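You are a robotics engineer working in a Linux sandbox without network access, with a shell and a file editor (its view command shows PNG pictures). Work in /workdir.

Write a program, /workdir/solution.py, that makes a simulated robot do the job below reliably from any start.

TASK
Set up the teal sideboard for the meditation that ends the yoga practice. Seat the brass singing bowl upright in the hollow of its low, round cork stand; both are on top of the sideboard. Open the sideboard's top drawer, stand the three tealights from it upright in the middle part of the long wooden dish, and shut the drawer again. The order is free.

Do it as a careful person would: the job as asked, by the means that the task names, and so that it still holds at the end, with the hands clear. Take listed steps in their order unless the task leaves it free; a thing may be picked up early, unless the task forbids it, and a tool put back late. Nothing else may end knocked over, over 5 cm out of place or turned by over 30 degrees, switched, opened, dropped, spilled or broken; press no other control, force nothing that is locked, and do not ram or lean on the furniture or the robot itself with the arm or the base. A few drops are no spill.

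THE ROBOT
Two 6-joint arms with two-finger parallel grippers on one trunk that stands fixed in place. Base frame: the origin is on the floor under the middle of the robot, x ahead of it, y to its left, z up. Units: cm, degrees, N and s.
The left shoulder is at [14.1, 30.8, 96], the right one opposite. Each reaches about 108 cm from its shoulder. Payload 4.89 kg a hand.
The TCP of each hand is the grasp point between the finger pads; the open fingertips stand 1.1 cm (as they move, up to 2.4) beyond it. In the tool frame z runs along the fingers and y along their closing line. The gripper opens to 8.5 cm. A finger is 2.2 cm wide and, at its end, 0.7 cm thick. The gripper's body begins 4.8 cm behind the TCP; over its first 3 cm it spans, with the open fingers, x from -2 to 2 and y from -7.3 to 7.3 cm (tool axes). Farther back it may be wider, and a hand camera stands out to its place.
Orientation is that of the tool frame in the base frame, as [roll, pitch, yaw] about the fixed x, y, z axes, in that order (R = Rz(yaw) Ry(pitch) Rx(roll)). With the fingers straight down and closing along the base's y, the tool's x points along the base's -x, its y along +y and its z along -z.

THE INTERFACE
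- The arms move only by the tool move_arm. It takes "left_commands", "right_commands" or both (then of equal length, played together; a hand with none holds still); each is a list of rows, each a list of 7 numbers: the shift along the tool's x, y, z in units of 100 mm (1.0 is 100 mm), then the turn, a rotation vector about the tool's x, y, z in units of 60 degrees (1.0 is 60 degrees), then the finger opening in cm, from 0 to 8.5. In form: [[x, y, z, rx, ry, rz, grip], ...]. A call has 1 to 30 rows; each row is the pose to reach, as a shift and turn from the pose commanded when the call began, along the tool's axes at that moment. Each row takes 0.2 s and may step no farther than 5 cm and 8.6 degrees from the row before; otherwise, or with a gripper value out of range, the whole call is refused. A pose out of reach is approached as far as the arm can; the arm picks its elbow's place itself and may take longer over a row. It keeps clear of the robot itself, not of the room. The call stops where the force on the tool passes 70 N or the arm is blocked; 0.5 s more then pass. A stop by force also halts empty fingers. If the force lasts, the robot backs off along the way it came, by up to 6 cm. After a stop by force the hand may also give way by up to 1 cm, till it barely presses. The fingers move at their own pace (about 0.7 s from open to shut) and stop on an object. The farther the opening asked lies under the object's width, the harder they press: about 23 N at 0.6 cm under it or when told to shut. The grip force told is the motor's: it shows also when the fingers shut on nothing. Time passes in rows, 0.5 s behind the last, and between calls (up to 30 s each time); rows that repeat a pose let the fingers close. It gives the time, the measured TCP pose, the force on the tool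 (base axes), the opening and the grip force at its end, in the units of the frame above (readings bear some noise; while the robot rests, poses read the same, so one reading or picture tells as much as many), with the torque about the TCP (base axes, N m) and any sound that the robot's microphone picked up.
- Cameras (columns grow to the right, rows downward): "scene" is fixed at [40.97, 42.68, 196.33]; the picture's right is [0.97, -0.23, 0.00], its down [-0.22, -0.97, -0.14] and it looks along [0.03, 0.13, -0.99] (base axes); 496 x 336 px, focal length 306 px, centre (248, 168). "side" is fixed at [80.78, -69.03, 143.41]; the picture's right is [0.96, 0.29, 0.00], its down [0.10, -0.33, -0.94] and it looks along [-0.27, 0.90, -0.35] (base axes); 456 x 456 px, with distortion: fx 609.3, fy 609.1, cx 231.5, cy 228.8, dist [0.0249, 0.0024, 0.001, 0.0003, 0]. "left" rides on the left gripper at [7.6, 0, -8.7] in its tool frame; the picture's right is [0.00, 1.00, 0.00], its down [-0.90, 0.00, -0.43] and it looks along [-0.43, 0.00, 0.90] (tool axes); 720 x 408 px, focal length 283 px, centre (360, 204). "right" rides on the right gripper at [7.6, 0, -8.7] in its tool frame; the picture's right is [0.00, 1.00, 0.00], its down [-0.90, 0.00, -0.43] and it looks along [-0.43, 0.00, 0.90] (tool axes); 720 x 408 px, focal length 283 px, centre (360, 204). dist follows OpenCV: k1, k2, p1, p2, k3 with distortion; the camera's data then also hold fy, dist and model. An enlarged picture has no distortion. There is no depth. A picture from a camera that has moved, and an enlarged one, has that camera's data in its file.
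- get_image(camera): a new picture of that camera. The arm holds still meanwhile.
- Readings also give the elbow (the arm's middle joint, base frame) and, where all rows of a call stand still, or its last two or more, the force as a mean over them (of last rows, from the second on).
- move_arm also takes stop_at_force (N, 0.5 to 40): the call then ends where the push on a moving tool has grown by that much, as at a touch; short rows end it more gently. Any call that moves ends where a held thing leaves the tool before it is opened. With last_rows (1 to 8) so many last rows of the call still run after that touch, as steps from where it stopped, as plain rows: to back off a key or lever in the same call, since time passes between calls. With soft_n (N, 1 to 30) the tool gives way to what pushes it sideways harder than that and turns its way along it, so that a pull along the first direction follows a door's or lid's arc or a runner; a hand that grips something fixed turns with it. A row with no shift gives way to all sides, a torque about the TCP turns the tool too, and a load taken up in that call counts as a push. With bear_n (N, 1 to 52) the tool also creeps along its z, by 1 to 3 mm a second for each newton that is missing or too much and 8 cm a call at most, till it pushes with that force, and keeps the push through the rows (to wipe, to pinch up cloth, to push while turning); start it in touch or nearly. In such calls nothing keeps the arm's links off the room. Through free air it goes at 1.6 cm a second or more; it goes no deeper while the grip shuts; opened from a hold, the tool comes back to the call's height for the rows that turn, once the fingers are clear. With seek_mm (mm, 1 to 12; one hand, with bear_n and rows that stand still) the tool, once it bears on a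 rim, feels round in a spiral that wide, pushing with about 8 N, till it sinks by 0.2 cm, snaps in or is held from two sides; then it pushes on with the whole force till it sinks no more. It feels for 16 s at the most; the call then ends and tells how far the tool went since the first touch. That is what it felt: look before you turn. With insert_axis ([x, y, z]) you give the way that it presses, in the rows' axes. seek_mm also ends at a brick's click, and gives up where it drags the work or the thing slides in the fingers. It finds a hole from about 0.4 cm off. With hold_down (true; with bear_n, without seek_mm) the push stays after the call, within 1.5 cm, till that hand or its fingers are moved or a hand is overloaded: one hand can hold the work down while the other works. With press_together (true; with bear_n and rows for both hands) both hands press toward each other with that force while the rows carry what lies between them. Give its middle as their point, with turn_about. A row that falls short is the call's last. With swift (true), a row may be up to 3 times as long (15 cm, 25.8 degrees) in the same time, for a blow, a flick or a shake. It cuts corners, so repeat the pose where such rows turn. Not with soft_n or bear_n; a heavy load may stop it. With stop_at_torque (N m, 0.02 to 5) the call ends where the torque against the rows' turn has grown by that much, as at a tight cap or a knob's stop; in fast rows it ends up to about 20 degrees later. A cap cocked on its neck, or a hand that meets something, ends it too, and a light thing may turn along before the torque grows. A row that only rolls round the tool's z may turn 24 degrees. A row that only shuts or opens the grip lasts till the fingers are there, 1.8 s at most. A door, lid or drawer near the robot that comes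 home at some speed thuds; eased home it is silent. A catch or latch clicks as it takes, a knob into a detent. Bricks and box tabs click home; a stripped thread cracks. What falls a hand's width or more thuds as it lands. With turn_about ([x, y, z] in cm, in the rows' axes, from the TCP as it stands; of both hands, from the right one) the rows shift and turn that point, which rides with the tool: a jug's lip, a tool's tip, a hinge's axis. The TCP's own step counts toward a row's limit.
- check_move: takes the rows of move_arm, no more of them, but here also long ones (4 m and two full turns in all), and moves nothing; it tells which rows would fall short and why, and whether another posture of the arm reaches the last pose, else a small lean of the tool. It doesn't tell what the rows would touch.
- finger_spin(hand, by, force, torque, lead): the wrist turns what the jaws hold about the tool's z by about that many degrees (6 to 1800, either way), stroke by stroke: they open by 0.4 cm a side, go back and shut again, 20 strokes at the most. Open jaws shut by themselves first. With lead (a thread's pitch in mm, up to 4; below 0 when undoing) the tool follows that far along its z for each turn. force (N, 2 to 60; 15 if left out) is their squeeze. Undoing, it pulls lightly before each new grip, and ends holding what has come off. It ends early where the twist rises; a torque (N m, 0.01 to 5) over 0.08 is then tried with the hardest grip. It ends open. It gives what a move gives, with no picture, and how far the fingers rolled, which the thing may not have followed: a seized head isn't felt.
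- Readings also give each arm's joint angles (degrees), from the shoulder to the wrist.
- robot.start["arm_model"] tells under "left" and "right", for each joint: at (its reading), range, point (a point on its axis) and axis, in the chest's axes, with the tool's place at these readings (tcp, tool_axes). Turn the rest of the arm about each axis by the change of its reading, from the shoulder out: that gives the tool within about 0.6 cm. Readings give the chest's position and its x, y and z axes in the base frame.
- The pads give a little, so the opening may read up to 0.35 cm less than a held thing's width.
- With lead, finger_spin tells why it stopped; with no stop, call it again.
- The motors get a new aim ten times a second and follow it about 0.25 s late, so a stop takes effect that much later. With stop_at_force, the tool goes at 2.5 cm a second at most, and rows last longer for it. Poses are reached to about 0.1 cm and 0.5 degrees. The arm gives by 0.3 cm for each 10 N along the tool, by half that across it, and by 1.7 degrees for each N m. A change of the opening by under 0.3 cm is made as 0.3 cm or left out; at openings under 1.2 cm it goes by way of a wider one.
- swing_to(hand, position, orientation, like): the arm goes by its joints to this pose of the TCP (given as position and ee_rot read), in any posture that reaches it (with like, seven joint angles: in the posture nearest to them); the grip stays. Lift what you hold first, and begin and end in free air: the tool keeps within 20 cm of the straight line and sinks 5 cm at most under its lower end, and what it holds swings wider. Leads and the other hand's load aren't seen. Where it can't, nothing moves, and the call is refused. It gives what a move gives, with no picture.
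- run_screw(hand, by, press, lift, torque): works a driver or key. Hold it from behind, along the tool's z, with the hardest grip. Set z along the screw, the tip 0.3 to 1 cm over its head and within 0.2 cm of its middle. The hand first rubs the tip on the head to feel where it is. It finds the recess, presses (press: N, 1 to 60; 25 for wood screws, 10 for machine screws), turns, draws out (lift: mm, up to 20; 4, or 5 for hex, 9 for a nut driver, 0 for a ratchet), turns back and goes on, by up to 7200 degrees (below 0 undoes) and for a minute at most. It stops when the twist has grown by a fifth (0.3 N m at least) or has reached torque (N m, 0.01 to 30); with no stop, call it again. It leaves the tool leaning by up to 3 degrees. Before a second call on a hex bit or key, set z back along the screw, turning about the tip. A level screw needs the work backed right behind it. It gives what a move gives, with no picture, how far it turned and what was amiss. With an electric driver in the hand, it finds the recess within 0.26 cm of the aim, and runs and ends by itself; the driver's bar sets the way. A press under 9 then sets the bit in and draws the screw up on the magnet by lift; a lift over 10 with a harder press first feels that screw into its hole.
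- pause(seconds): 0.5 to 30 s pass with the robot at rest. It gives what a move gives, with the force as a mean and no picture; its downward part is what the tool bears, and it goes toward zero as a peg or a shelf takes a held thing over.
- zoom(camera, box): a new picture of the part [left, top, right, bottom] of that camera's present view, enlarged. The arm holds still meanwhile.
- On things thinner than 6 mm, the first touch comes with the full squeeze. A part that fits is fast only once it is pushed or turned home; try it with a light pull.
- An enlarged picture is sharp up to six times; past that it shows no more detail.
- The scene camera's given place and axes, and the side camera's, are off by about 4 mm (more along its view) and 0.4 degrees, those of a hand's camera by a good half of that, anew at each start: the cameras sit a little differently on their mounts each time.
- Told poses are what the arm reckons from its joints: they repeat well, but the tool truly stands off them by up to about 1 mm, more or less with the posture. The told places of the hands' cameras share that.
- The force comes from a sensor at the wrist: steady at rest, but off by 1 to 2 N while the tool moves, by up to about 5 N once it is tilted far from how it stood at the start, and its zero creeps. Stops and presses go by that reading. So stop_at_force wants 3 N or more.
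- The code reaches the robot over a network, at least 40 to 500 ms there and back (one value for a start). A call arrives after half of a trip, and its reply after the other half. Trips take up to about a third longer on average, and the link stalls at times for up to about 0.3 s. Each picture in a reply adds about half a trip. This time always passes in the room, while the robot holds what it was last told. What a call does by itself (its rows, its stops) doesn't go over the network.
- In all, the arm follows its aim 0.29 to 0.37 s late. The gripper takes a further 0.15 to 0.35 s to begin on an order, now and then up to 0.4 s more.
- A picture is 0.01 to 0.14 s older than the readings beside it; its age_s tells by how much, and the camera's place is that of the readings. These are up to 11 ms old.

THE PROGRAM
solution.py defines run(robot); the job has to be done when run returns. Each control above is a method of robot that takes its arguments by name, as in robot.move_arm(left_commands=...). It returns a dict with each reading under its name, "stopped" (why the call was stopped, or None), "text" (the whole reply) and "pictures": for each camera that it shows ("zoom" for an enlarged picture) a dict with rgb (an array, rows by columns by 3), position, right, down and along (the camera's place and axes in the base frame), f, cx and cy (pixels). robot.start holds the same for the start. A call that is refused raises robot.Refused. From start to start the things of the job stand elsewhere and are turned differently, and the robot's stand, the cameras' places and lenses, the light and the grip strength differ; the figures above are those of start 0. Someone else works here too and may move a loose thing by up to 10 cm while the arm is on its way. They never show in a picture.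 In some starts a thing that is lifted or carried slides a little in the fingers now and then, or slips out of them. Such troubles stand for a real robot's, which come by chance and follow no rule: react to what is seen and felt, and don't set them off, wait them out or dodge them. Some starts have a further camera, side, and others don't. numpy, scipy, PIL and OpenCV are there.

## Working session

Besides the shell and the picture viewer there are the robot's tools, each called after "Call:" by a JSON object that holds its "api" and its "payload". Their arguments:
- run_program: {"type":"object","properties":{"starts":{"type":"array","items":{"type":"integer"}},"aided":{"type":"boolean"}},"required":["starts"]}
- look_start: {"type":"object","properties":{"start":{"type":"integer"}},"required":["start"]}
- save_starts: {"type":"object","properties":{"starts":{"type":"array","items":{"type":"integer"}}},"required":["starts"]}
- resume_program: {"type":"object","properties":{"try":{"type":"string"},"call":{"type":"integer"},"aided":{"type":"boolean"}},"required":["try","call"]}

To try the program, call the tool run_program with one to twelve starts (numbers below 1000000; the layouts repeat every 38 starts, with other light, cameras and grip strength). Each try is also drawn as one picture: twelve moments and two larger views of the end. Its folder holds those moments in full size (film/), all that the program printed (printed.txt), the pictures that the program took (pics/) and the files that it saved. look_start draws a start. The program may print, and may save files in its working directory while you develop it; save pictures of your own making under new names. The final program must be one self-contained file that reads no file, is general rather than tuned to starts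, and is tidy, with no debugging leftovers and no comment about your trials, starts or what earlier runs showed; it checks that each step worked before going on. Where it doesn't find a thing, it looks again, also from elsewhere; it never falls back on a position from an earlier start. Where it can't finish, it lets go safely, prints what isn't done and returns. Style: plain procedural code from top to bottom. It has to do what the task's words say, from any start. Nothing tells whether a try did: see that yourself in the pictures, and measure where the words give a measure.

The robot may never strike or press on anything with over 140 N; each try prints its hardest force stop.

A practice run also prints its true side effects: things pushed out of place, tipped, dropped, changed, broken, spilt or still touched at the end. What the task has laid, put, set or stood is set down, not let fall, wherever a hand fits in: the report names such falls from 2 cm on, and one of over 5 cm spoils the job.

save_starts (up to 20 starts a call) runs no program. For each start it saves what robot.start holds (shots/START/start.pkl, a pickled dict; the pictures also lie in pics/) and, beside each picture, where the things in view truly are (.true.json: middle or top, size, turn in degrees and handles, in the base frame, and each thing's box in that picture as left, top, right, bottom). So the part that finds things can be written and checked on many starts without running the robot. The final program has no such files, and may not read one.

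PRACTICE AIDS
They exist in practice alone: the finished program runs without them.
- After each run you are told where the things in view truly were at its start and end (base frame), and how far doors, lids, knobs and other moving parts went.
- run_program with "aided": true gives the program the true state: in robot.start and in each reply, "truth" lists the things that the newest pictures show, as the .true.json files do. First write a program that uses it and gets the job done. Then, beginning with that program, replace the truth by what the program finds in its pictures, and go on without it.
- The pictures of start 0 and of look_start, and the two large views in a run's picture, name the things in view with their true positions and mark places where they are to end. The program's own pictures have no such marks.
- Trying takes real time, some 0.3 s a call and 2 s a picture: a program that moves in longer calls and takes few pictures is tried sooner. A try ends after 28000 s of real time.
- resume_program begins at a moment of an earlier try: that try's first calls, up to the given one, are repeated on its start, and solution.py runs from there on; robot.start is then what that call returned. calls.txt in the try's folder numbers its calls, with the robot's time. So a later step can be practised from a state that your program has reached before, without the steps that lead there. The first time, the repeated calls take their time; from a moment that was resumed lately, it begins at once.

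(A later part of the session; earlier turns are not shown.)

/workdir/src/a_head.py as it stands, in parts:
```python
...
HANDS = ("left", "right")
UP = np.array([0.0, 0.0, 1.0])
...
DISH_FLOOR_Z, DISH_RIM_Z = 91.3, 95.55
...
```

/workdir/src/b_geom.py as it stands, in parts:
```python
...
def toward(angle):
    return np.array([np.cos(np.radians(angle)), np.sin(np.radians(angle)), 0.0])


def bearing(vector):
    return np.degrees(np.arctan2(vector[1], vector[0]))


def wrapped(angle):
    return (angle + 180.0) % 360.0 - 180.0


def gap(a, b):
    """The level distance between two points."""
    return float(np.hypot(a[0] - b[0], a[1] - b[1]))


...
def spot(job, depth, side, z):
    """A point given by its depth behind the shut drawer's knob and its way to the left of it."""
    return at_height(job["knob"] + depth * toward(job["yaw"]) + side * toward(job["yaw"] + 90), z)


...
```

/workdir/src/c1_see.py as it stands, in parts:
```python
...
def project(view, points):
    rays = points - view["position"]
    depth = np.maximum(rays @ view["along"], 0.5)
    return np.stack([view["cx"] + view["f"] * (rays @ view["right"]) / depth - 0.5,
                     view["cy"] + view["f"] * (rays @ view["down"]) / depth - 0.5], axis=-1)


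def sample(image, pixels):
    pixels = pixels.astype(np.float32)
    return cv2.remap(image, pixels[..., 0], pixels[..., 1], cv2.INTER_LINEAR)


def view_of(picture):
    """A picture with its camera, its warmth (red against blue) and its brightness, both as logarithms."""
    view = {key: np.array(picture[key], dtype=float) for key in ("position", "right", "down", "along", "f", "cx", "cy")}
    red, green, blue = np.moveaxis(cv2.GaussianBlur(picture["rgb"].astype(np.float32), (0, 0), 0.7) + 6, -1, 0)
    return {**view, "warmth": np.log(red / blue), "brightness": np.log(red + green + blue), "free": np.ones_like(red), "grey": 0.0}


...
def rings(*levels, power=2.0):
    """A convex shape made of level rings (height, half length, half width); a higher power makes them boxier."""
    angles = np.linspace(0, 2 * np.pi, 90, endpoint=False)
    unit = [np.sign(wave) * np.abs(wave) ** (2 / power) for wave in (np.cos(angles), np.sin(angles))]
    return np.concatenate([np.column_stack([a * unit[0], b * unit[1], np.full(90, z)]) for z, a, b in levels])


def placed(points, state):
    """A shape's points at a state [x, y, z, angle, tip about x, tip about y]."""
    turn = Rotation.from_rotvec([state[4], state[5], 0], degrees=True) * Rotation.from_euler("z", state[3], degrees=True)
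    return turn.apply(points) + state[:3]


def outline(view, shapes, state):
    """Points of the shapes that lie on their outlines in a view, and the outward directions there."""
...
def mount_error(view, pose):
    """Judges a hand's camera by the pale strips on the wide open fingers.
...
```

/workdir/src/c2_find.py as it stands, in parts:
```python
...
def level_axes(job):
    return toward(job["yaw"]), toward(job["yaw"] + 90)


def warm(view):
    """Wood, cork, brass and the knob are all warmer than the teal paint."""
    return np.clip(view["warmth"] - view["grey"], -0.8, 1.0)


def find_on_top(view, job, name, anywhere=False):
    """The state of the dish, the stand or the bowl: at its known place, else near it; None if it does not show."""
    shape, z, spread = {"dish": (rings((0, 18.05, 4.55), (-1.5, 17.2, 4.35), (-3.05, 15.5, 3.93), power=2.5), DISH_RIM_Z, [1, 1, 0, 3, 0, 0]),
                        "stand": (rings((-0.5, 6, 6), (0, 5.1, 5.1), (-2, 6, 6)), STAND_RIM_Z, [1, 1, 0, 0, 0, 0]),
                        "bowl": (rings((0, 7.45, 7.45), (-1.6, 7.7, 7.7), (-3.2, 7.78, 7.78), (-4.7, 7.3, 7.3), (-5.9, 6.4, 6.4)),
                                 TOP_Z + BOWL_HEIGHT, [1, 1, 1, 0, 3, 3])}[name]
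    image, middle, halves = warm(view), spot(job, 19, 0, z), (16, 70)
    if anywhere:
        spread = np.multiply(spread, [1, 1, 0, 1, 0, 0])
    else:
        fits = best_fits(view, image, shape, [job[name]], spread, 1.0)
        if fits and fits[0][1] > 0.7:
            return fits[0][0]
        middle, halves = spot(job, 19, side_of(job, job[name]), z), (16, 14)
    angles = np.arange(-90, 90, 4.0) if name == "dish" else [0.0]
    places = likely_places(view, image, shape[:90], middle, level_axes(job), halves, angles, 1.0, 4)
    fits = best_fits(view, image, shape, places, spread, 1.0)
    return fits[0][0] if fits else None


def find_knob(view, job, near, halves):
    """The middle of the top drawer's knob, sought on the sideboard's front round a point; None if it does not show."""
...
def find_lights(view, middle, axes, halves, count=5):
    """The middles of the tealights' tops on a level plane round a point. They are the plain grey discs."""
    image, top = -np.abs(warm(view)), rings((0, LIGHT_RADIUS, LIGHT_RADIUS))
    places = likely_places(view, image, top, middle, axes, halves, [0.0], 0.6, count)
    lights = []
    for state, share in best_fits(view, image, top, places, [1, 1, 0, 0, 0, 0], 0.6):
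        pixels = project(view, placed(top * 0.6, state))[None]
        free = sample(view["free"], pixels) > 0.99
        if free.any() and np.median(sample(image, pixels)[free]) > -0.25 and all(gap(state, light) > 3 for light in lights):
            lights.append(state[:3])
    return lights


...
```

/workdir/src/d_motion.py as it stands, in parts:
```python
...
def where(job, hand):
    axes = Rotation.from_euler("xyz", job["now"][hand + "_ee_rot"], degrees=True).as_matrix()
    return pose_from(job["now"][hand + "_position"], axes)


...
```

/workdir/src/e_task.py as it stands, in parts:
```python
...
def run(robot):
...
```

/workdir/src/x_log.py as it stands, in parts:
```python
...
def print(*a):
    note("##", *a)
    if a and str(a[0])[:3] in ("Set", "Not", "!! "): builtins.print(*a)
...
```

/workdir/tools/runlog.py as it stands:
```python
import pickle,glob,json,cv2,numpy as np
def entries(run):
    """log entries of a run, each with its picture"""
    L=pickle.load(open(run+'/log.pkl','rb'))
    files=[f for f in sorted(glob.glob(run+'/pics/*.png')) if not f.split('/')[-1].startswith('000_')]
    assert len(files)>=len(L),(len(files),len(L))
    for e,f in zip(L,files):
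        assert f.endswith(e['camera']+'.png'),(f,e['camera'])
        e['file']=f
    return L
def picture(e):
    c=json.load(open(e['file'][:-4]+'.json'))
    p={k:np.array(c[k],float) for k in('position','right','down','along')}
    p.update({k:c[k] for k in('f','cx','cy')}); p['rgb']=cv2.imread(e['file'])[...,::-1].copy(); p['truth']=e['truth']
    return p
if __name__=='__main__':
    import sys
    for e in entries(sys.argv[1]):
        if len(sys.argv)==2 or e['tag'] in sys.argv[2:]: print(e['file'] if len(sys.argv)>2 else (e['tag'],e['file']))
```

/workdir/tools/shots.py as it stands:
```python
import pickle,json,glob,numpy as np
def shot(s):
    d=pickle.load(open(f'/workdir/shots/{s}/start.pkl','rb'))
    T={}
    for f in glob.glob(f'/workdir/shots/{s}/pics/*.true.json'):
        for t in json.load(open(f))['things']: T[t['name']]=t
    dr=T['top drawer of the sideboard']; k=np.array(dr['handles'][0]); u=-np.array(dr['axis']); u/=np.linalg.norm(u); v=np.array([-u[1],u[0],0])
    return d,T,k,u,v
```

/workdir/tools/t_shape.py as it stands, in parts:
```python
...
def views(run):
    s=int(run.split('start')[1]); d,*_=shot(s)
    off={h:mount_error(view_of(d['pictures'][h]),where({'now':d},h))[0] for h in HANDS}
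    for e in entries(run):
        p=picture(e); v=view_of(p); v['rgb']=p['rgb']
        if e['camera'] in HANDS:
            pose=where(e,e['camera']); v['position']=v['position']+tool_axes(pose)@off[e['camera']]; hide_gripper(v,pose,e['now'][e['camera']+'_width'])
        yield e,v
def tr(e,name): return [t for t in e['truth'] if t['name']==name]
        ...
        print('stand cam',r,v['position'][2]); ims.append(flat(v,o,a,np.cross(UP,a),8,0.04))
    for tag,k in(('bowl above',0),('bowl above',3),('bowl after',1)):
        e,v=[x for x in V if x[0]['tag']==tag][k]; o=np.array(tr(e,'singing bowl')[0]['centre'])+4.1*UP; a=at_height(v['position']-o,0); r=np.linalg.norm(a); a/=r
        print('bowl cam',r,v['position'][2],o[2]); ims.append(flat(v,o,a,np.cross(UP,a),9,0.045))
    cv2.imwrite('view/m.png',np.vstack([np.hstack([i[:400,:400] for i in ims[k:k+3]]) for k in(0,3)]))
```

```bash
cd /workdir; cat > tools/t_hand.py <<'E'
import sys; sys.path.insert(0,'/workdir/tools')
from t_shape import *
import time
rng=np.random.default_rng(0)
def one(run):
    s=int(run.split('start')[1]); d,T,k,u,vv=shot(s); out=[]
    job=dict(knob=k,yaw=bearing(u))
    grey={h:mount_error(view_of(d['pictures'][h]),where({'now':d},h))[1] for h in HANDS}
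    for e,v in views(run):
        tag=e['tag']
        if e['camera'] not in HANDS or not any(tag.startswith(x) for x in sys.argv[1].split(',')): continue
        v['grey']=grey[e['camera']]; t0=time.time(); o=''
        f=lambda a:' '.join('%.2f'%x for x in a)
        if tag.startswith('knob'):
            t=np.array(tr(e,'top drawer of the sideboard')[0]['handles'][0])
            far=tag=='knob far'
            r=find_knob(v,job,t+(u*1.5+vv*6 if far else u*0.5+vv*0.5),(18,5) if far else (3,3))
            o='NONE' if r is None else f([(r-t)@u,(r-t)@vv])
        if tag=='drawer' or tag.startswith('light'):
            L=[np.array(t['centre'])+0.825*UP for t in tr(e,'tealight') if t['centre'][2]<80]
            if tag=='drawer': R=find_lights(v,spot(job,-9,0,76.05),level_axes(job),(12,13))
            else:
                p=where(e,e['camera']); L=[min(L,key=lambda l:gap(l,p))]
                R=find_lights(v,L[0]+[0.4,-0.4,0],level_axes(job),(2,2),1)
            o='%d/%d '%(len(R),len(L))+' ; '.join(f((r-min(L,key=lambda l:gap(l,r)))[:2]) for r in R)
        if tag.startswith('dish'):
            t=tr(e,'long dish')[0]; ts=np.array([*t['top'][:2],DISH_RIM_Z,t['yaw'],0,0]); job['dish']=ts+[1,-1,0,3,0,0]
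            r=find_on_top(v,job,'dish'); o='NONE' if r is None else f([(r-ts)[:3]@toward(ts[3]),(r-ts)[:3]@toward(ts[3]+90),wrapped(2*(r[3]-ts[3]))/2])
        if tag.startswith('stand') or tag in('bowl held','bowl low'):
            ts=np.array([*tr(e,'bowl ring')[0]['top'][:2],92.5,0,0,0]); job['stand']=ts+[1,-1,0,0,0,0]
            r=find_on_top(v,job,'stand'); o='s '+('NONE' if r is None else f((r-ts)[:2]))
        if tag.startswith('bowl'):
            ts=np.array([*(np.array(tr(e,'singing bowl')[0]['centre'])+4.1*UP),0,0,0]); job['bowl']=ts+[0.8,-0.8,0.2,0,0,0]
            r=find_on_top(v,job,'bowl'); o+=' b '+('NONE' if r is None else f((r-ts)[[0,1,2,4,5]]))
        out.append('%s:%s [%s]'%(tag.split()[-1],e['file'].split('/')[-1][:3],o))
    return run+' '+' '.join(out)
if __name__=='__main__':
    from multiprocessing import Pool
    cv2.setNumThreads(1)
    for r in Pool(2).map(one,sys.argv[2:]): print(r)
E
time OMP_NUM_THREADS=1 python3 tools/t_hand.py knob,drawer,light runs/017_start* runs/015_start25
```

```text
multiprocessing.pool.RemoteTraceback: 
"""
Traceback (most recent call last):
  File "/workdir/tools/t_hand.py", line 23, in one
    p=where(e,e['camera']); L=[min(L,key=lambda l:gap(l,p))]
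                               ~~~^^^^^^^^^^^^^^^^^^^^^^^^^
ValueError: min() iterable argument is empty
"""

The above exception was the direct cause of the following exception:

Traceback (most recent call last):
  File "/workdir/tools/t_hand.py", line 40, in <module>
    for r in Pool(2).map(one,sys.argv[2:]): print(r)
             ~~~~~~~~~~~^^^^^^^^^^^^^^^^^^
ValueError: min() iterable argument is empty

real	0m5.112s
user	0m8.908s
sys	0m0.313s
```

```bash
cd /workdir; sed -i 's/            if tag==.drawer.: R=/            if not L: continue\n&/' tools/t_hand.py; time OMP_NUM_THREADS=1 python3 tools/t_hand.py knob,drawer,light runs/017_start* runs/015_start25; time OMP_NUM_THREADS=1 python3 tools/t_hand.py dish,stand,bowl runs/017_start* runs/015_start25
python3 - <<'E'
import sys; sys.path.insert(0,'tools')
from shots import *
for s in (1,39,10,48,0,38,76,31,69,107):
    d,T,k,u,v=shot(s); c=d['pictures']['scene']; print(s,k,np.round(u,2),c['position'],c['f'],d['left_position'],d['right_position'],T['singing bowl']['centre'],T['long dish']['top'], list(d['pictures']))
E
```

```text
runs/017_start0 far:004 [0.39 0.02] near:008 [0.14 0.07] after:019 [0.07 0.02] drawer:024 [2/3 -0.13 0.17 ; 0.25 -0.12] hover:031 [1/1 -0.02 0.10] low:035 [1/1 0.00 0.07] drawer:058 [2/2 -0.03 0.18 ; 0.22 -0.03] drag:063 [0/1 ] drawer:074 [2/2 0.00 0.19 ; -0.23 0.20] hover:079 [1/1 0.00 0.04] low:083 [1/1 -0.04 0.04] drawer:102 [1/1 -0.03 0.16] drawer:105 [1/1 -0.01 0.16] drawer:109 [1/1 -0.06 0.14] drawer:112 [1/1 -0.13 0.19] after:127 [0.13 0.04]
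runs/017_start18 far:004 [0.39 -0.24] near:008 [0.08 -0.10] after:019 [0.05 -0.08] drawer:024 [3/3 -0.17 0.34 ; 0.13 0.16 ; -0.13 -0.11] hover:031 [1/1 -0.05 0.01] low:035 [1/1 -0.01 0.01] drawer:059 [2/2 -0.01 -0.08 ; 0.04 0.31] hover:064 [1/1 0.04 -0.04] low:068 [1/1 0.05 -0.04] drawer:087 [1/1 0.19 0.06] drag:092 [1/1 -0.52 -1.01] drawer:102 [1/1 -0.09 -0.01] hover:107 [1/1 0.08 -0.10] low:110 [1/1 0.04 0.03] after:142 [0.07 -0.08]
runs/017_start34 far:004 [0.12 -0.06] near:008 [-0.10 -0.06] after:019 [-0.07 -0.03] drawer:024 [3/3 -0.03 0.03 ; 0.02 0.04 ; -0.01 -0.03] hover:030 [1/1 -0.01 -0.04] low:033 [1/1 -0.00 0.02] drawer:054 [2/2 -0.03 0.01 ; 0.00 -0.05] hover:059 [1/1 0.01 -0.03] low:063 [1/1 0.01 -0.03] drawer:082 [1/1 0.02 0.00] hover:087 [1/1 0.01 0.04] low:091 [1/1 0.03 -0.01] after:122 [-0.11 -0.03]
runs/017_start7 far:004 [0.17 0.01] near:008 [-0.12 -0.01] after:019 [-0.11 0.02] drawer:024 [3/3 -0.11 -0.08 ; -0.09 0.05 ; -0.14 0.24] hover:030 [1/1 -0.04 -0.01] low:034 [1/1 -0.03 -0.06] drawer:055 [2/2 -0.14 0.11 ; -0.11 0.08] hover:062 [1/1 -0.07 0.08] low:066 [1/1 -0.01 0.06] drawer:087 [1/1 -0.08 0.10] hover:092 [0/1 ] drawer:099 [1/1 -0.08 0.05] hover:104 [0/1 ] drawer:111 [1/1 -0.09 0.10] hover:116 [0/1 ] drawer:123 [1/1 -0.13 0.15] hover:128 [0/1 ] after:146 [-0.14 0.03]
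runs/015_start25 
runs/017_start0 held:044 [-0.15 -0.36 -0.57] held:046 [-0.10 -0.37 -0.56] after:055 [0.09 -0.39 0.39] held:089 [0.07 -0.19 -0.27] held:091 [0.10 -0.19 -0.22] after:099 [0.12 -0.23 -0.18] stand:136 [s -0.15 -0.23] stand:147 [s -0.30 0.12] above:149 [ b 0.16 0.10 0.02 0.99 1.04] above:153 [ b 0.18 0.19 0.01 0.37 1.23] low:156 [s 0.09 -0.03 b 0.20 0.18 -0.02 0.65 1.41] held:159 [s 0.03 0.07 b 0.20 0.28 -0.82 3.91 -2.57] over:162 [ b -0.60 1.74 -5.78 1.48 5.75] after:167 [ b 0.20 0.35 0.13 -4.22 3.32]
runs/017_start18 held:044 [-0.49 -0.31 0.01] held:046 [0.83 -0.32 0.73] after:055 [-0.05 -0.30 -0.07] held:073 [-0.91 -0.28 -1.73] held:075 [0.00 -0.28 -0.36] after:083 [-0.13 -0.26 -0.87] held:118 [NONE] held:120 [-0.06 -0.28 -0.05] after:128 [0.04 -0.20 -0.52] stand:148 [s NONE] stand:159 [s -0.18 0.28] above:161 [ b 0.22 0.08 0.14 1.33 1.91] above:164 [ b 0.24 0.07 0.02 1.26 0.86] low:168 [s -0.03 -0.09 b 0.33 0.01 0.31 2.87 3.43] held:171 [s -0.07 -0.17 b 0.26 0.04 0.27 2.10 2.47] over:173 [ b 1.35 1.52 -6.13 9.79 6.50] after:179 [ b 0.35 0.32 0.11 -2.04 4.96]
runs/017_start34 held:040 [0.79 -0.16 1.20] held:042 [2.58 -0.15 2.55] after:051 [-0.00 -0.17 0.30] held:069 [0.06 -0.21 0.14] held:071 [0.05 -0.17 0.10] after:080 [-0.08 0.16 0.55] held:097 [1.43 -0.28 1.40] held:100 [1.41 -0.29 1.43] after:108 [0.00 -0.26 0.30] stand:128 [s 0.29 -0.08] stand:139 [s -0.12 0.11] above:142 [ b 0.23 0.03 0.24 -1.37 2.54] above:145 [ b 0.24 -0.05 0.06 0.10 1.20] low:148 [s -0.10 -0.27 b 0.34 -0.10 0.31 2.39 4.14] held:152 [s 0.28 -0.19 b 0.13 -0.18 0.20 3.50 0.73] over:154 [ b 2.45 3.11 -6.79 3.87 4.27] after:160 [ b 0.22 -0.17 0.18 1.77 3.00]
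runs/017_start7 held:041 [0.55 -0.20 0.79] held:043 [2.25 -0.22 1.99] after:052 [-0.40 0.04 0.64] held:073 [-0.11 -0.37 0.14] held:076 [-0.07 -0.34 0.10] after:084 [-0.47 -0.27 -0.78] stand:152 [s -0.14 0.20] stand:163 [s -0.15 0.21] above:165 [ b 0.20 -0.06 0.01 1.34 0.65] above:168 [ b 0.24 -0.01 -0.03 0.87 0.90] low:172 [s 0.08 -0.09 b 0.28 0.00 0.24 1.50 2.84] held:175 [s -0.06 -0.19 b 0.37 0.14 0.19 -0.23 3.69] over:177 [ b 1.32 1.68 -5.97 4.11 2.39] after:183 [ b 0.39 0.16 0.03 -1.16 4.48]
runs/015_start25 above:053 [ b 0.15 -0.03 0.23 0.87 0.73] above:057 [ b 0.10 -0.07 0.13 1.34 0.01] low:060 [s -0.02 -0.23 b 0.19 -0.04 0.22 1.84 1.43] held:064 [s -0.11 -0.29 b 0.20 0.15 0.36 0.29 3.59] over:067 [ b 0.21 0.17 0.61 -0.57 4.68] after:073 [ b 0.39 0.16 0.24 -1.10 5.86]
1 [ 59.2 -15.   80. ] [ 1. -0. -0.] [ 52.9    3.66 186.91] 292.8 [45.28, 14.08, 121.18] [41.91, -22.17, 127.28] [79.0, 26.0, 94.7] [73.2, -4.5, 91.3] ['scene', 'right', 'left', 'side']
39 [ 59.2 -15.   80. ] [ 1. -0. -0.] [ 50.48  19.37 183.37] 427.8 [45.4, 13.65, 120.57] [50.18, -24.97, 118.7] [79.0, 26.0, 94.7] [73.2, -4.5, 91.3] ['scene', 'right', 'left', 'side']
10 [ 69.2 -15.   80. ] [ 1. -0. -0.] [ 52.87  19.62 201.16] 253.2 [37.89, 60.92, 121.21] [59.02, -27.91, 117.0] [98.6, 26.8, 94.7] [83.2, -4.5, 91.3] ['scene', 'right', 'left', 'side']
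48 [ 69.2 -15.   80. ] [ 1. -0. -0.] [ 59.14   8.31 188.67] 301.5 [50.72, 23.92, 117.52] [52.94, -18.5, 119.74] [98.6, 26.8, 94.7] [83.2, -4.5, 91.3] ['scene', 'right', 'left', 'side']
0 [59.5 38.3 80. ] [ 0.71  0.71 -0.  ] [ 40.97  42.68 196.33] 306.1 [33.12, 45.21, 122.02] [38.44, 5.14, 124.43] [44.5, 81.3, 94.7] [62.0, 55.7, 91.3] ['scene', 'right', 'left', 'side']
38 [59.5 38.3 80. ] [ 0.71  0.71 -0.  ] [ 53.12  49.89 198.08] 461.6 [38.53, 40.74, 122.91] [38.77, 1.92, 122.76] [44.5, 81.3, 94.7] [62.0, 55.7, 91.3] ['scene', 'right', 'left', 'side']
76 [59.5 38.3 80. ] [ 0.71  0.71 -0.  ] [ 58.48  46.79 192.85] 461.6 [37.77, 49.16, 125.31] [38.28, 6.25, 118.03] [44.5, 81.3, 94.7] [62.0, 55.7, 91.3] ['scene', 'right', 'left', 'side']
31 [59.5 38.3 80. ] [ 0.71  0.71 -0.  ] [ 16.45  73.89 194.24] 461.6 [16.11, 80.13, 120.62] [38.62, 3.72, 118.54] [44.5, 81.3, 94.7] [62.0, 55.6, 91.3] ['scene', 'right', 'left', 'side']
69 [59.5 38.3 80. ] [ 0.71  0.71 -0.  ] [ 35.27  70.67 198.25] 461.6 [16.1, 80.15, 118.33] [38.61, 3.74, 120.45] [44.5, 81.3, 94.7] [62.0, 55.6, 91.3] ['scene', 'right', 'left', 'side']
107 [59.5 38.3 80. ] [ 0.71  0.71 -0.  ] [ 67.32  19.36 191.22] 394.8 [37.26, 41.93, 125.82] [38.79, 0.72, 122.6] [44.5, 81.3, 94.7] [62.0, 55.6, 91.3] ['scene', 'right', 'left', 'side']
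real	0m5.517s
user	0m9.509s
sys	0m0.226s

real	0m13.964s
user	0m26.385s
sys	0m0.255s
```

```bash
cd /workdir; cat > tools/t_ov.py <<'E'
import sys; sys.path.insert(0,'/workdir/tools')
from t_shape import *
def overlay(v,shape,state,image=None):
    im=(255*(v['rgb']/255.)**0.7).astype(np.uint8)[...,::-1].copy() if image is None else cv2.cvtColor(np.clip((image+0.8)*140,0,255).astype(np.uint8),cv2.COLOR_GRAY2BGR)
    im[v['free']<0.5]//=3
    pts,_=outline(v,[shape],state)
    for p in project(v,placed(pts,state)):
        if 0<=p[0]<719 and 0<=p[1]<407: cv2.circle(im,(int(round(p[0]*4)),int(round(p[1]*4))),4,(0,255,0),-1,cv2.LINE_AA,2)
    return im
BOWL=rings((0, 7.45, 7.45), (-1.6, 7.7, 7.7), (-3.2, 7.78, 7.78), (-4.7, 7.3, 7.3), (-5.9, 6.4, 6.4))
STAND=rings((-0.5, 6, 6), (0, 5.1, 5.1), (-2, 6, 6))
if __name__=='__main__':
    V={e['file'][5:-4].replace('/pics/',':'):(e,v) for r in ('runs/017_start18','runs/017_start0') for e,v in views(r)}
    ims=[]
    for k in ('017_start18:148_left','017_start18:168_left','017_start18:173_left'):
        e,v=V[k]
        if e['tag']=='stand': sh,ts=STAND,np.array([*tr(e,'bowl ring')[0]['top'][:2],92.5,0,0,0])
        else: sh,ts=BOWL,np.array([*(np.array(tr(e,'singing bowl')[0]['centre'])+4.1*UP),0,0,0])
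        print(tr(e,'singing bowl'))
        ims.append(np.hstack([overlay(v,sh,ts),overlay(v,sh,ts,warm(v))]))
    e,v=V['017_start0:024_left']; ts=np.array([*tr(e,'tealight')[0]['centre'],0,0,0]); print(tr(e,'tealight'))
    ims.append(np.hstack([overlay(v,STAND/3,ts),overlay(v,STAND/3,ts,warm(v))]))
    cv2.imwrite('view/m.png',np.vstack(ims))
E
python3 tools/t_ov.py
```

```text
[{'name': 'singing bowl', 'centre': [92.4, 24.9, 94.7], 'size': [15.6, 15.2, 8.4], 'yaw': -174.0, 'tilt': 0, 'foot_top_z': [90.5, 98.9]}]
[{'name': 'singing bowl', 'centre': [92.4, 24.9, 94.7], 'size': [15.6, 15.2, 8.4], 'yaw': -174.0, 'tilt': 0, 'foot_top_z': [90.5, 98.9]}]
[{'name': 'singing bowl', 'centre': [97.2, 7.4, 100.8], 'size': [15.6, 15.2, 8.4], 'yaw': -168.0, 'tilt': 3, 'foot_top_z': [96.1, 105.4]}]
[{'name': 'tealight', 'centre': [43.8, 36.1, 75.3], 'size': [3.8, 3.8, 1.7], 'yaw': -144.0, 'tilt': 0, 'foot_top_z': [74.4, 76.1]}, {'name': 'tealight', 'centre': [48.6, 26.0, 75.3], 'size': [3.8, 3.8, 1.7], 'yaw': -122.0, 'tilt': 0, 'foot_top_z': [74.4, 76.1]}, {'name': 'tealight', 'centre': [54.5, 19.2, 75.3], 'size': [3.8, 3.8, 1.7], 'yaw': -49.0, 'tilt': 0, 'foot_top_z': [74.4, 76.1]}]
```

View /workdir/view/m.png

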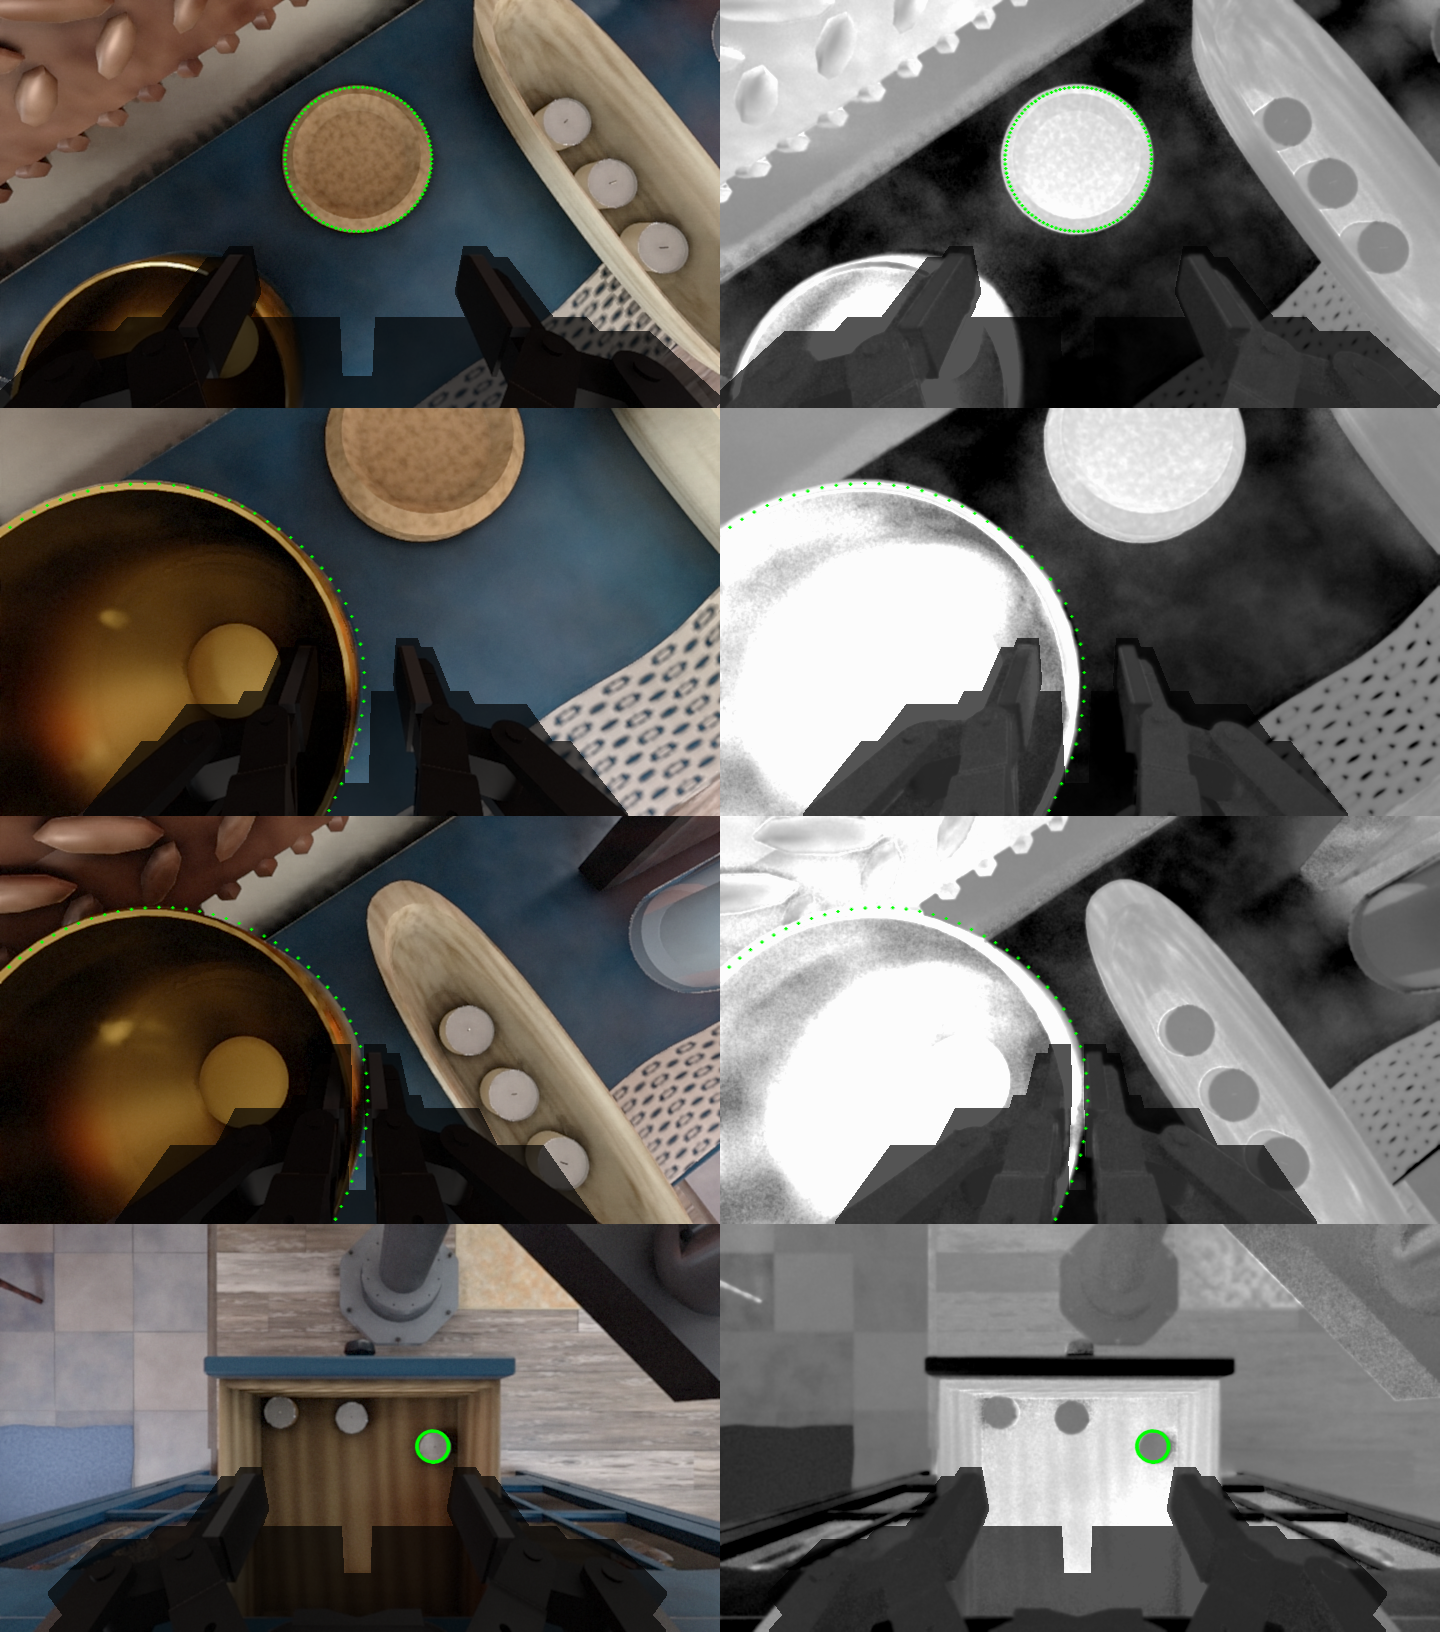

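```bash
cd /workdir; python3 - <<'E'
import re
s=open('src/c2_find.py').read()
old=s[s.index('def warm(view):'):s.index('def find_on_top')]
new='''def warm(view):
    """Wood, cork, brass and the knob are all warmer than the teal paint. Shadows hardly move the edges of this image."""
    light = np.exp(view["brightness"])
    return np.clip(2 * np.tanh((view["warmth"] - view["grey"]) / 2) * light / cv2.GaussianBlur(light, (0, 0), 8), -1.5, 1.5)


def plain(view):
    """The tops of the tealights are greyer and brighter than the wood round them."""
    return 0.4 * view["brightness"] - np.minimum(np.abs(view["warmth"] - view["grey"]), 0.8)


'''
s=s.replace(old,new)
s=s.replace("image, top = -np.abs(warm(view)), rings","image, top = plain(view), rings")
s=s.replace("np.median(sample(image, pixels)[free]) > -0.25",'abs(np.median(sample(view["warmth"], pixels)[free]) - view["grey"]) < 0.25')
open('src/c2_find.py','w').write(s)
E
OMP_NUM_THREADS=1 python3 tools/t_hand.py knob,drawer,light runs/017_start* ; OMP_NUM_THREADS=1 python3 tools/t_hand.py dish,stand,bowl runs/017_start* runs/015_start25
```

```text
runs/017_start0 far:004 [0.25 0.07] near:008 [0.15 0.07] after:019 [0.04 0.03] drawer:024 [3/3 -0.07 0.09 ; 0.03 -0.10 ; 0.13 -0.04] hover:031 [1/1 -0.01 0.09] low:035 [1/1 0.03 0.05] drawer:058 [2/2 0.14 -0.01 ; -0.10 0.17] drag:063 [0/1 ] drawer:074 [2/2 0.03 -0.11 ; -0.10 0.11] hover:079 [1/1 0.00 0.04] low:083 [1/1 -0.03 0.03] drawer:102 [1/1 0.06 -0.10] drawer:105 [1/1 -0.12 0.15] drawer:109 [1/1 0.07 -0.07] drawer:112 [1/1 -0.14 0.19] after:127 [0.17 0.05]
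runs/017_start18 far:004 [0.21 -0.19] near:008 [0.06 -0.11] after:019 [0.05 -0.07] drawer:024 [3/3 -0.04 0.00 ; 0.05 0.17 ; -0.07 0.23] hover:031 [1/1 -0.04 -0.03] low:035 [1/1 0.00 0.01] drawer:059 [2/2 -0.03 0.26 ; -0.04 0.01] hover:064 [1/1 0.02 -0.01] low:068 [1/1 0.05 -0.04] drawer:087 [1/1 0.09 0.02] drag:092 [1/1 -0.11 -0.77] drawer:102 [1/1 -0.05 0.04] hover:107 [1/1 0.06 -0.07] low:110 [1/1 0.04 0.04] after:142 [0.12 -0.07]
runs/017_start34 far:004 [0.08 -0.04] near:008 [-0.06 -0.04] after:019 [-0.08 -0.02] drawer:024 [3/3 -0.03 -0.01 ; 0.00 0.03 ; -0.02 0.01] hover:030 [1/1 -0.02 -0.04] low:033 [1/1 -0.01 0.02] drawer:054 [2/2 -0.05 -0.01 ; -0.04 0.01] hover:059 [1/1 0.01 -0.04] low:063 [1/1 0.01 -0.03] drawer:082 [1/1 -0.05 0.00] hover:087 [1/1 -0.00 0.04] low:091 [1/1 0.01 0.01] after:122 [-0.07 -0.03]
runs/017_start7 far:004 [0.08 0.05] near:008 [-0.06 0.01] after:019 [-0.11 0.03] drawer:024 [3/3 -0.11 -0.02 ; -0.11 0.00 ; -0.11 -0.00] hover:030 [1/1 -0.03 -0.01] low:034 [1/1 -0.04 -0.06] drawer:055 [2/2 -0.09 0.02 ; -0.09 0.02] hover:062 [1/1 -0.07 0.07] low:066 [1/1 -0.00 0.05] drawer:087 [1/1 -0.10 0.01] hover:092 [0/1 ] drawer:099 [1/1 -0.08 -0.02] hover:104 [0/1 ] drawer:111 [1/1 -0.07 0.03] hover:116 [0/1 ] drawer:123 [1/1 -0.09 0.01] hover:128 [0/1 ] after:146 [-0.08 0.04]
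runs/017_start0 held:044 [0.57 -0.30 0.73] held:046 [0.60 -0.30 0.79] after:055 [0.29 -0.31 0.49] held:089 [-0.88 -0.10 -0.83] held:091 [0.10 -0.11 -0.27] after:099 [-0.24 -0.12 -0.44] stand:136 [s -0.09 0.12] stand:147 [s -0.15 0.03] above:149 [ b 0.15 0.16 -0.09 0.78 1.53] above:153 [ b 0.16 0.28 -0.06 -0.03 1.48] low:156 [s 0.21 -0.09 b 0.20 0.11 -0.71 4.78 -2.62] held:159 [s 0.17 -0.09 b 0.12 0.26 -0.79 3.43 -2.95] over:162 [ b 0.12 0.54 -0.98 3.13 -3.86] after:167 [ b 0.15 0.26 -0.15 -0.97 2.51]
runs/017_start18 held:044 [0.70 -0.21 0.29] held:046 [0.68 -0.25 0.26] after:055 [-0.05 -0.14 -0.41] held:073 [-1.00 -0.24 -1.67] held:075 [-0.94 -0.22 -1.66] after:083 [0.13 -0.24 -0.26] held:118 [-0.10 -0.15 -0.42] held:120 [0.02 -0.15 -0.35] after:128 [0.06 -0.13 -0.40] stand:148 [s -0.08 0.15] stand:159 [s -0.07 0.18] above:161 [ b 0.28 0.20 0.12 0.09 2.89] above:164 [ b 0.28 0.12 -0.06 1.39 1.36] low:168 [s 0.07 -0.14 b 0.27 0.03 0.40 3.36 3.58] held:171 [s 0.12 -0.11 b 0.16 0.01 0.20 3.09 1.35] over:173 [ b 0.62 2.76 -6.26 1.83 1.06] after:179 [ b 0.23 0.28 -0.14 -0.56 2.25]
runs/017_start34 held:040 [-0.05 -0.09 0.38] held:042 [0.41 -0.13 0.83] after:051 [-0.02 -0.06 0.48] held:069 [0.08 -0.13 0.15] held:071 [0.06 -0.09 0.02] after:080 [0.00 -0.09 0.20] held:097 [0.01 -0.16 0.05] held:100 [0.02 -0.21 -0.07] after:108 [-0.01 -0.15 0.11] stand:128 [s 0.01 0.03] stand:139 [s -0.11 -0.05] above:142 [ b 0.24 0.04 0.06 -0.52 1.95] above:145 [ b 0.24 -0.03 -0.02 0.52 1.14] low:148 [s -0.02 -0.35 b 0.26 -0.10 0.35 2.98 3.82] held:152 [s 0.08 -0.33 b 0.05 -0.18 0.15 3.77 0.23] over:154 [ b 2.69 3.01 -6.31 0.42 5.25] after:160 [ b 0.11 -0.19 -0.02 3.08 0.56]
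runs/017_start7 held:041 [-0.02 -0.13 0.22] held:043 [-0.01 -0.16 0.26] after:052 [-0.05 -0.12 0.27] held:073 [-0.04 -0.30 0.10] held:076 [-0.05 -0.30 0.20] after:084 [-0.04 -0.21 -0.19] stand:152 [s -0.03 0.05] stand:163 [s -0.02 0.09] above:165 [ b 0.21 -0.01 -0.10 1.55 0.49] above:168 [ b 0.26 0.05 -0.09 0.76 1.11] low:172 [s 0.15 -0.17 b 0.28 0.04 0.31 1.72 3.73] held:175 [s 0.16 -0.14 b 0.24 0.13 0.09 -0.50 2.42] over:177 [ b 3.90 3.33 -5.50 -10.42 5.06] after:183 [ b 0.34 0.11 -0.28 1.18 2.11]
runs/015_start25 above:053 [ b 0.16 -0.00 0.10 1.30 0.74] above:057 [ b 0.11 -0.01 0.05 1.30 0.20] low:060 [s -0.03 -0.35 b 0.14 -0.03 0.37 2.72 2.58] held:064 [s 0.02 -0.31 b 0.08 0.11 0.12 0.39 1.10] over:067 [ b 0.20 0.19 -0.34 -0.68 -1.58] after:073 [ b 0.31 0.12 -0.12 0.94 2.54]
```

```bash
cd /workdir; cat > tools/t_res.py <<'E'
import sys; sys.path.insert(0,'/workdir/tools')
from t_ov import *
def edges(v,shape,state,w=9):
    points,outward=outline(v,[shape],state); P=placed(points,state); px=project(v,P)
    steps=np.arange(-w-1.5,w+1.6,0.25); lines=px[:,None]+steps[:,None]*outward[:,None]
    vals,free=sample(warm(v),lines),sample(v['free'],lines)>0.99
    falls=(vals[:,:-12]-vals[:,12:])*free[:,:-12]*free[:,12:]; b=np.argmax(falls,1)
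    ok=free.all(1)&(falls.max(1)>0.25)
    return points[ok],steps[6:-6][b[ok]]*((P[ok]-v['position'])@v['along'])/v['f'],P[ok]
if __name__=='__main__':
  for run in ('runs/017_start0','runs/017_start18','runs/017_start34','runs/017_start7','runs/015_start25'):
    s=int(run.split('start')[1]); d,T,k,u,vv=shot(s)
    grey={h:mount_error(view_of(d['pictures'][h]),where({'now':d},h))[1] for h in HANDS}
    for e,v in views(run):
        if e['tag'] in('bowl above','bowl low','bowl after'):
            v['grey']=grey[e['camera']]; t=tr(e,'singing bowl')[0]
            ts=np.array([*t['centre'][:2],t['foot_top_z'][0]+8.25,0,0,0])
            pts,r,P=edges(v,BOWL,ts); cam=bearing(v['position']-ts[:3]); a=(np.degrees(np.arctan2(pts[:,1],pts[:,0]))-bearing(u))%360
            print(s,e['tag'][5:].ljust(5),'yaw %4d cam %4d %4.1f %4.1f'%(wrapped(t['yaw']-bearing(u)),cam-bearing(u),gap(v['position'],ts),v['position'][2]-ts[2]),' '.join('%5.2f'%np.median(r[(a>=b)&(a<b+30)]) if ((a>=b)&(a<b+30)).sum()>1 else '    .' for b in range(0,360,30)), '|',' '.join('%.0f'%-np.median(pts[(a>=b)&(a<b+30),2]) if ((a>=b)&(a<b+30)).sum()>1 else '.' for b in range(0,360,30)))
E
python3 tools/t_res.py
```

```text
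0 above yaw  -90 cam -109  7.8 19.7  0.19  0.20  0.17     .     .     .     . -0.17 -0.20 -0.09  0.11  0.16 | -0 -0 -0 . . . . 3 3 2 -0 -0
0 above yaw  -90 cam -109  7.8 15.1  0.23  0.26  0.24  0.19     .     .     . -0.25 -0.24 -0.10  0.12  0.17 | -0 -0 -0 -0 . . . 3 3 2 -0 -0
0 low   yaw  -90 cam -109  7.7 10.7  0.20     .     .     .     .     .     . -0.19 -0.22 -0.03  0.08  0.14 | -0 . . . . . . 2 3 2 -0 -0
0 after yaw  -87 cam -106  7.7 19.0  0.17  0.26  0.26     .     .     .     . -0.12 -0.21 -0.15  0.14  0.15 | -0 -0 -0 . . . . 3 3 2 -0 -0
18 above yaw -174 cam -108  7.9 18.6  0.17  0.26  0.33     .     .     .     . -0.22 -0.29 -0.17  0.02  0.11 | -0 -0 -0 . . . . 3 3 2 -0 -0
18 above yaw -174 cam -109  7.9 14.2  0.19  0.27  0.33  0.27     .     .     . -0.23 -0.31 -0.14  0.03  0.10 | -0 -0 -0 -0 . . . 3 3 2 -0 -0
18 low   yaw -174 cam -109  7.8  9.7     .     .     .     .     .     .     . -0.27 -0.28 -0.06  0.06  0.14 | . . . . . . . 3 3 2 -0 -0
18 after yaw -168 cam -106  7.7 18.0  0.28  0.44  0.47     .     .     .     . -0.20 -0.34 -0.27  0.02  0.14 | -0 -0 -0 . . . . 3 3 2 -0 -0
34 above yaw -176 cam -110  8.0 18.9  0.13  0.10  0.08     .     .     .     . -0.08 -0.12  0.01  0.14  0.14 | -0 -0 -0 . . . . 3 3 2 -0 -0
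34 above yaw -176 cam -109  8.0 14.4  0.14  0.11  0.09  0.05     .     .     . -0.11 -0.11  0.06  0.14  0.14 | -0 -0 -0 -0 . . . 3 3 2 -0 -0
34 low   yaw -176 cam -109  8.0  9.9     .     .     .     .     .     .     . -0.09 -0.12  0.07  0.12  0.11 | . . . . . . . 2 3 2 -0 -0
34 after yaw -173 cam -107  8.0 18.1  0.14  0.25  0.26     .     .     .     . -0.02 -0.07 -0.02  0.19  0.13 | -0 -0 -0 . . . . 3 3 2 -0 -0
7 above yaw  -90 cam -109  7.6 19.3  0.16  0.17  0.13     .     .     .     . -0.18 -0.16 -0.06  0.10  0.16 | -0 -0 -0 . . . . 3 3 2 -0 -0
7 above yaw  -90 cam -109  7.6 14.9  0.15  0.14  0.14  0.09     .     .     . -0.16 -0.19 -0.06  0.09  0.12 | -0 -0 -0 -0 . . . 3 3 2 -0 -0
7 low   yaw  -90 cam -109  7.6 10.3  0.14     .     .     .     .     .     . -0.15 -0.20 -0.01  0.08  0.12 | -0 . . . . . . 2 3 2 -0 -0
7 after yaw  -87 cam -106  7.5 18.6  0.17  0.24  0.23     .     .     .     . -0.11 -0.27 -0.20  0.12  0.14 | -0 -0 -0 . . . . 2 3 2 -0 -0
25 above yaw  176 cam -109  7.6 19.5  0.22  0.24  0.29     .     .     .     . -0.11 -0.12 -0.07  0.10  0.17 | -0 -0 -0 . . . . 3 3 2 -0 -0
25 above yaw  176 cam -110  7.7 14.9  0.19  0.25  0.30  0.22     .     .     . -0.10 -0.16 -0.05  0.08  0.12 | -0 -0 -0 -0 . . . 3 3 2 -0 -0
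25 low   yaw  176 cam -110  7.8 10.4  0.23     .     .     .     .     .     . -0.11 -0.16  0.00  0.07  0.15 | -0 . . . . . . 2 3 2 -0 -0
25 after yaw -178 cam -104  7.8 18.6  0.22  0.28  0.32     .     .     .     . -0.10 -0.23 -0.22  0.10  0.18 | -0 -0 -0 . . . . 3 3 3 -0 -0
```

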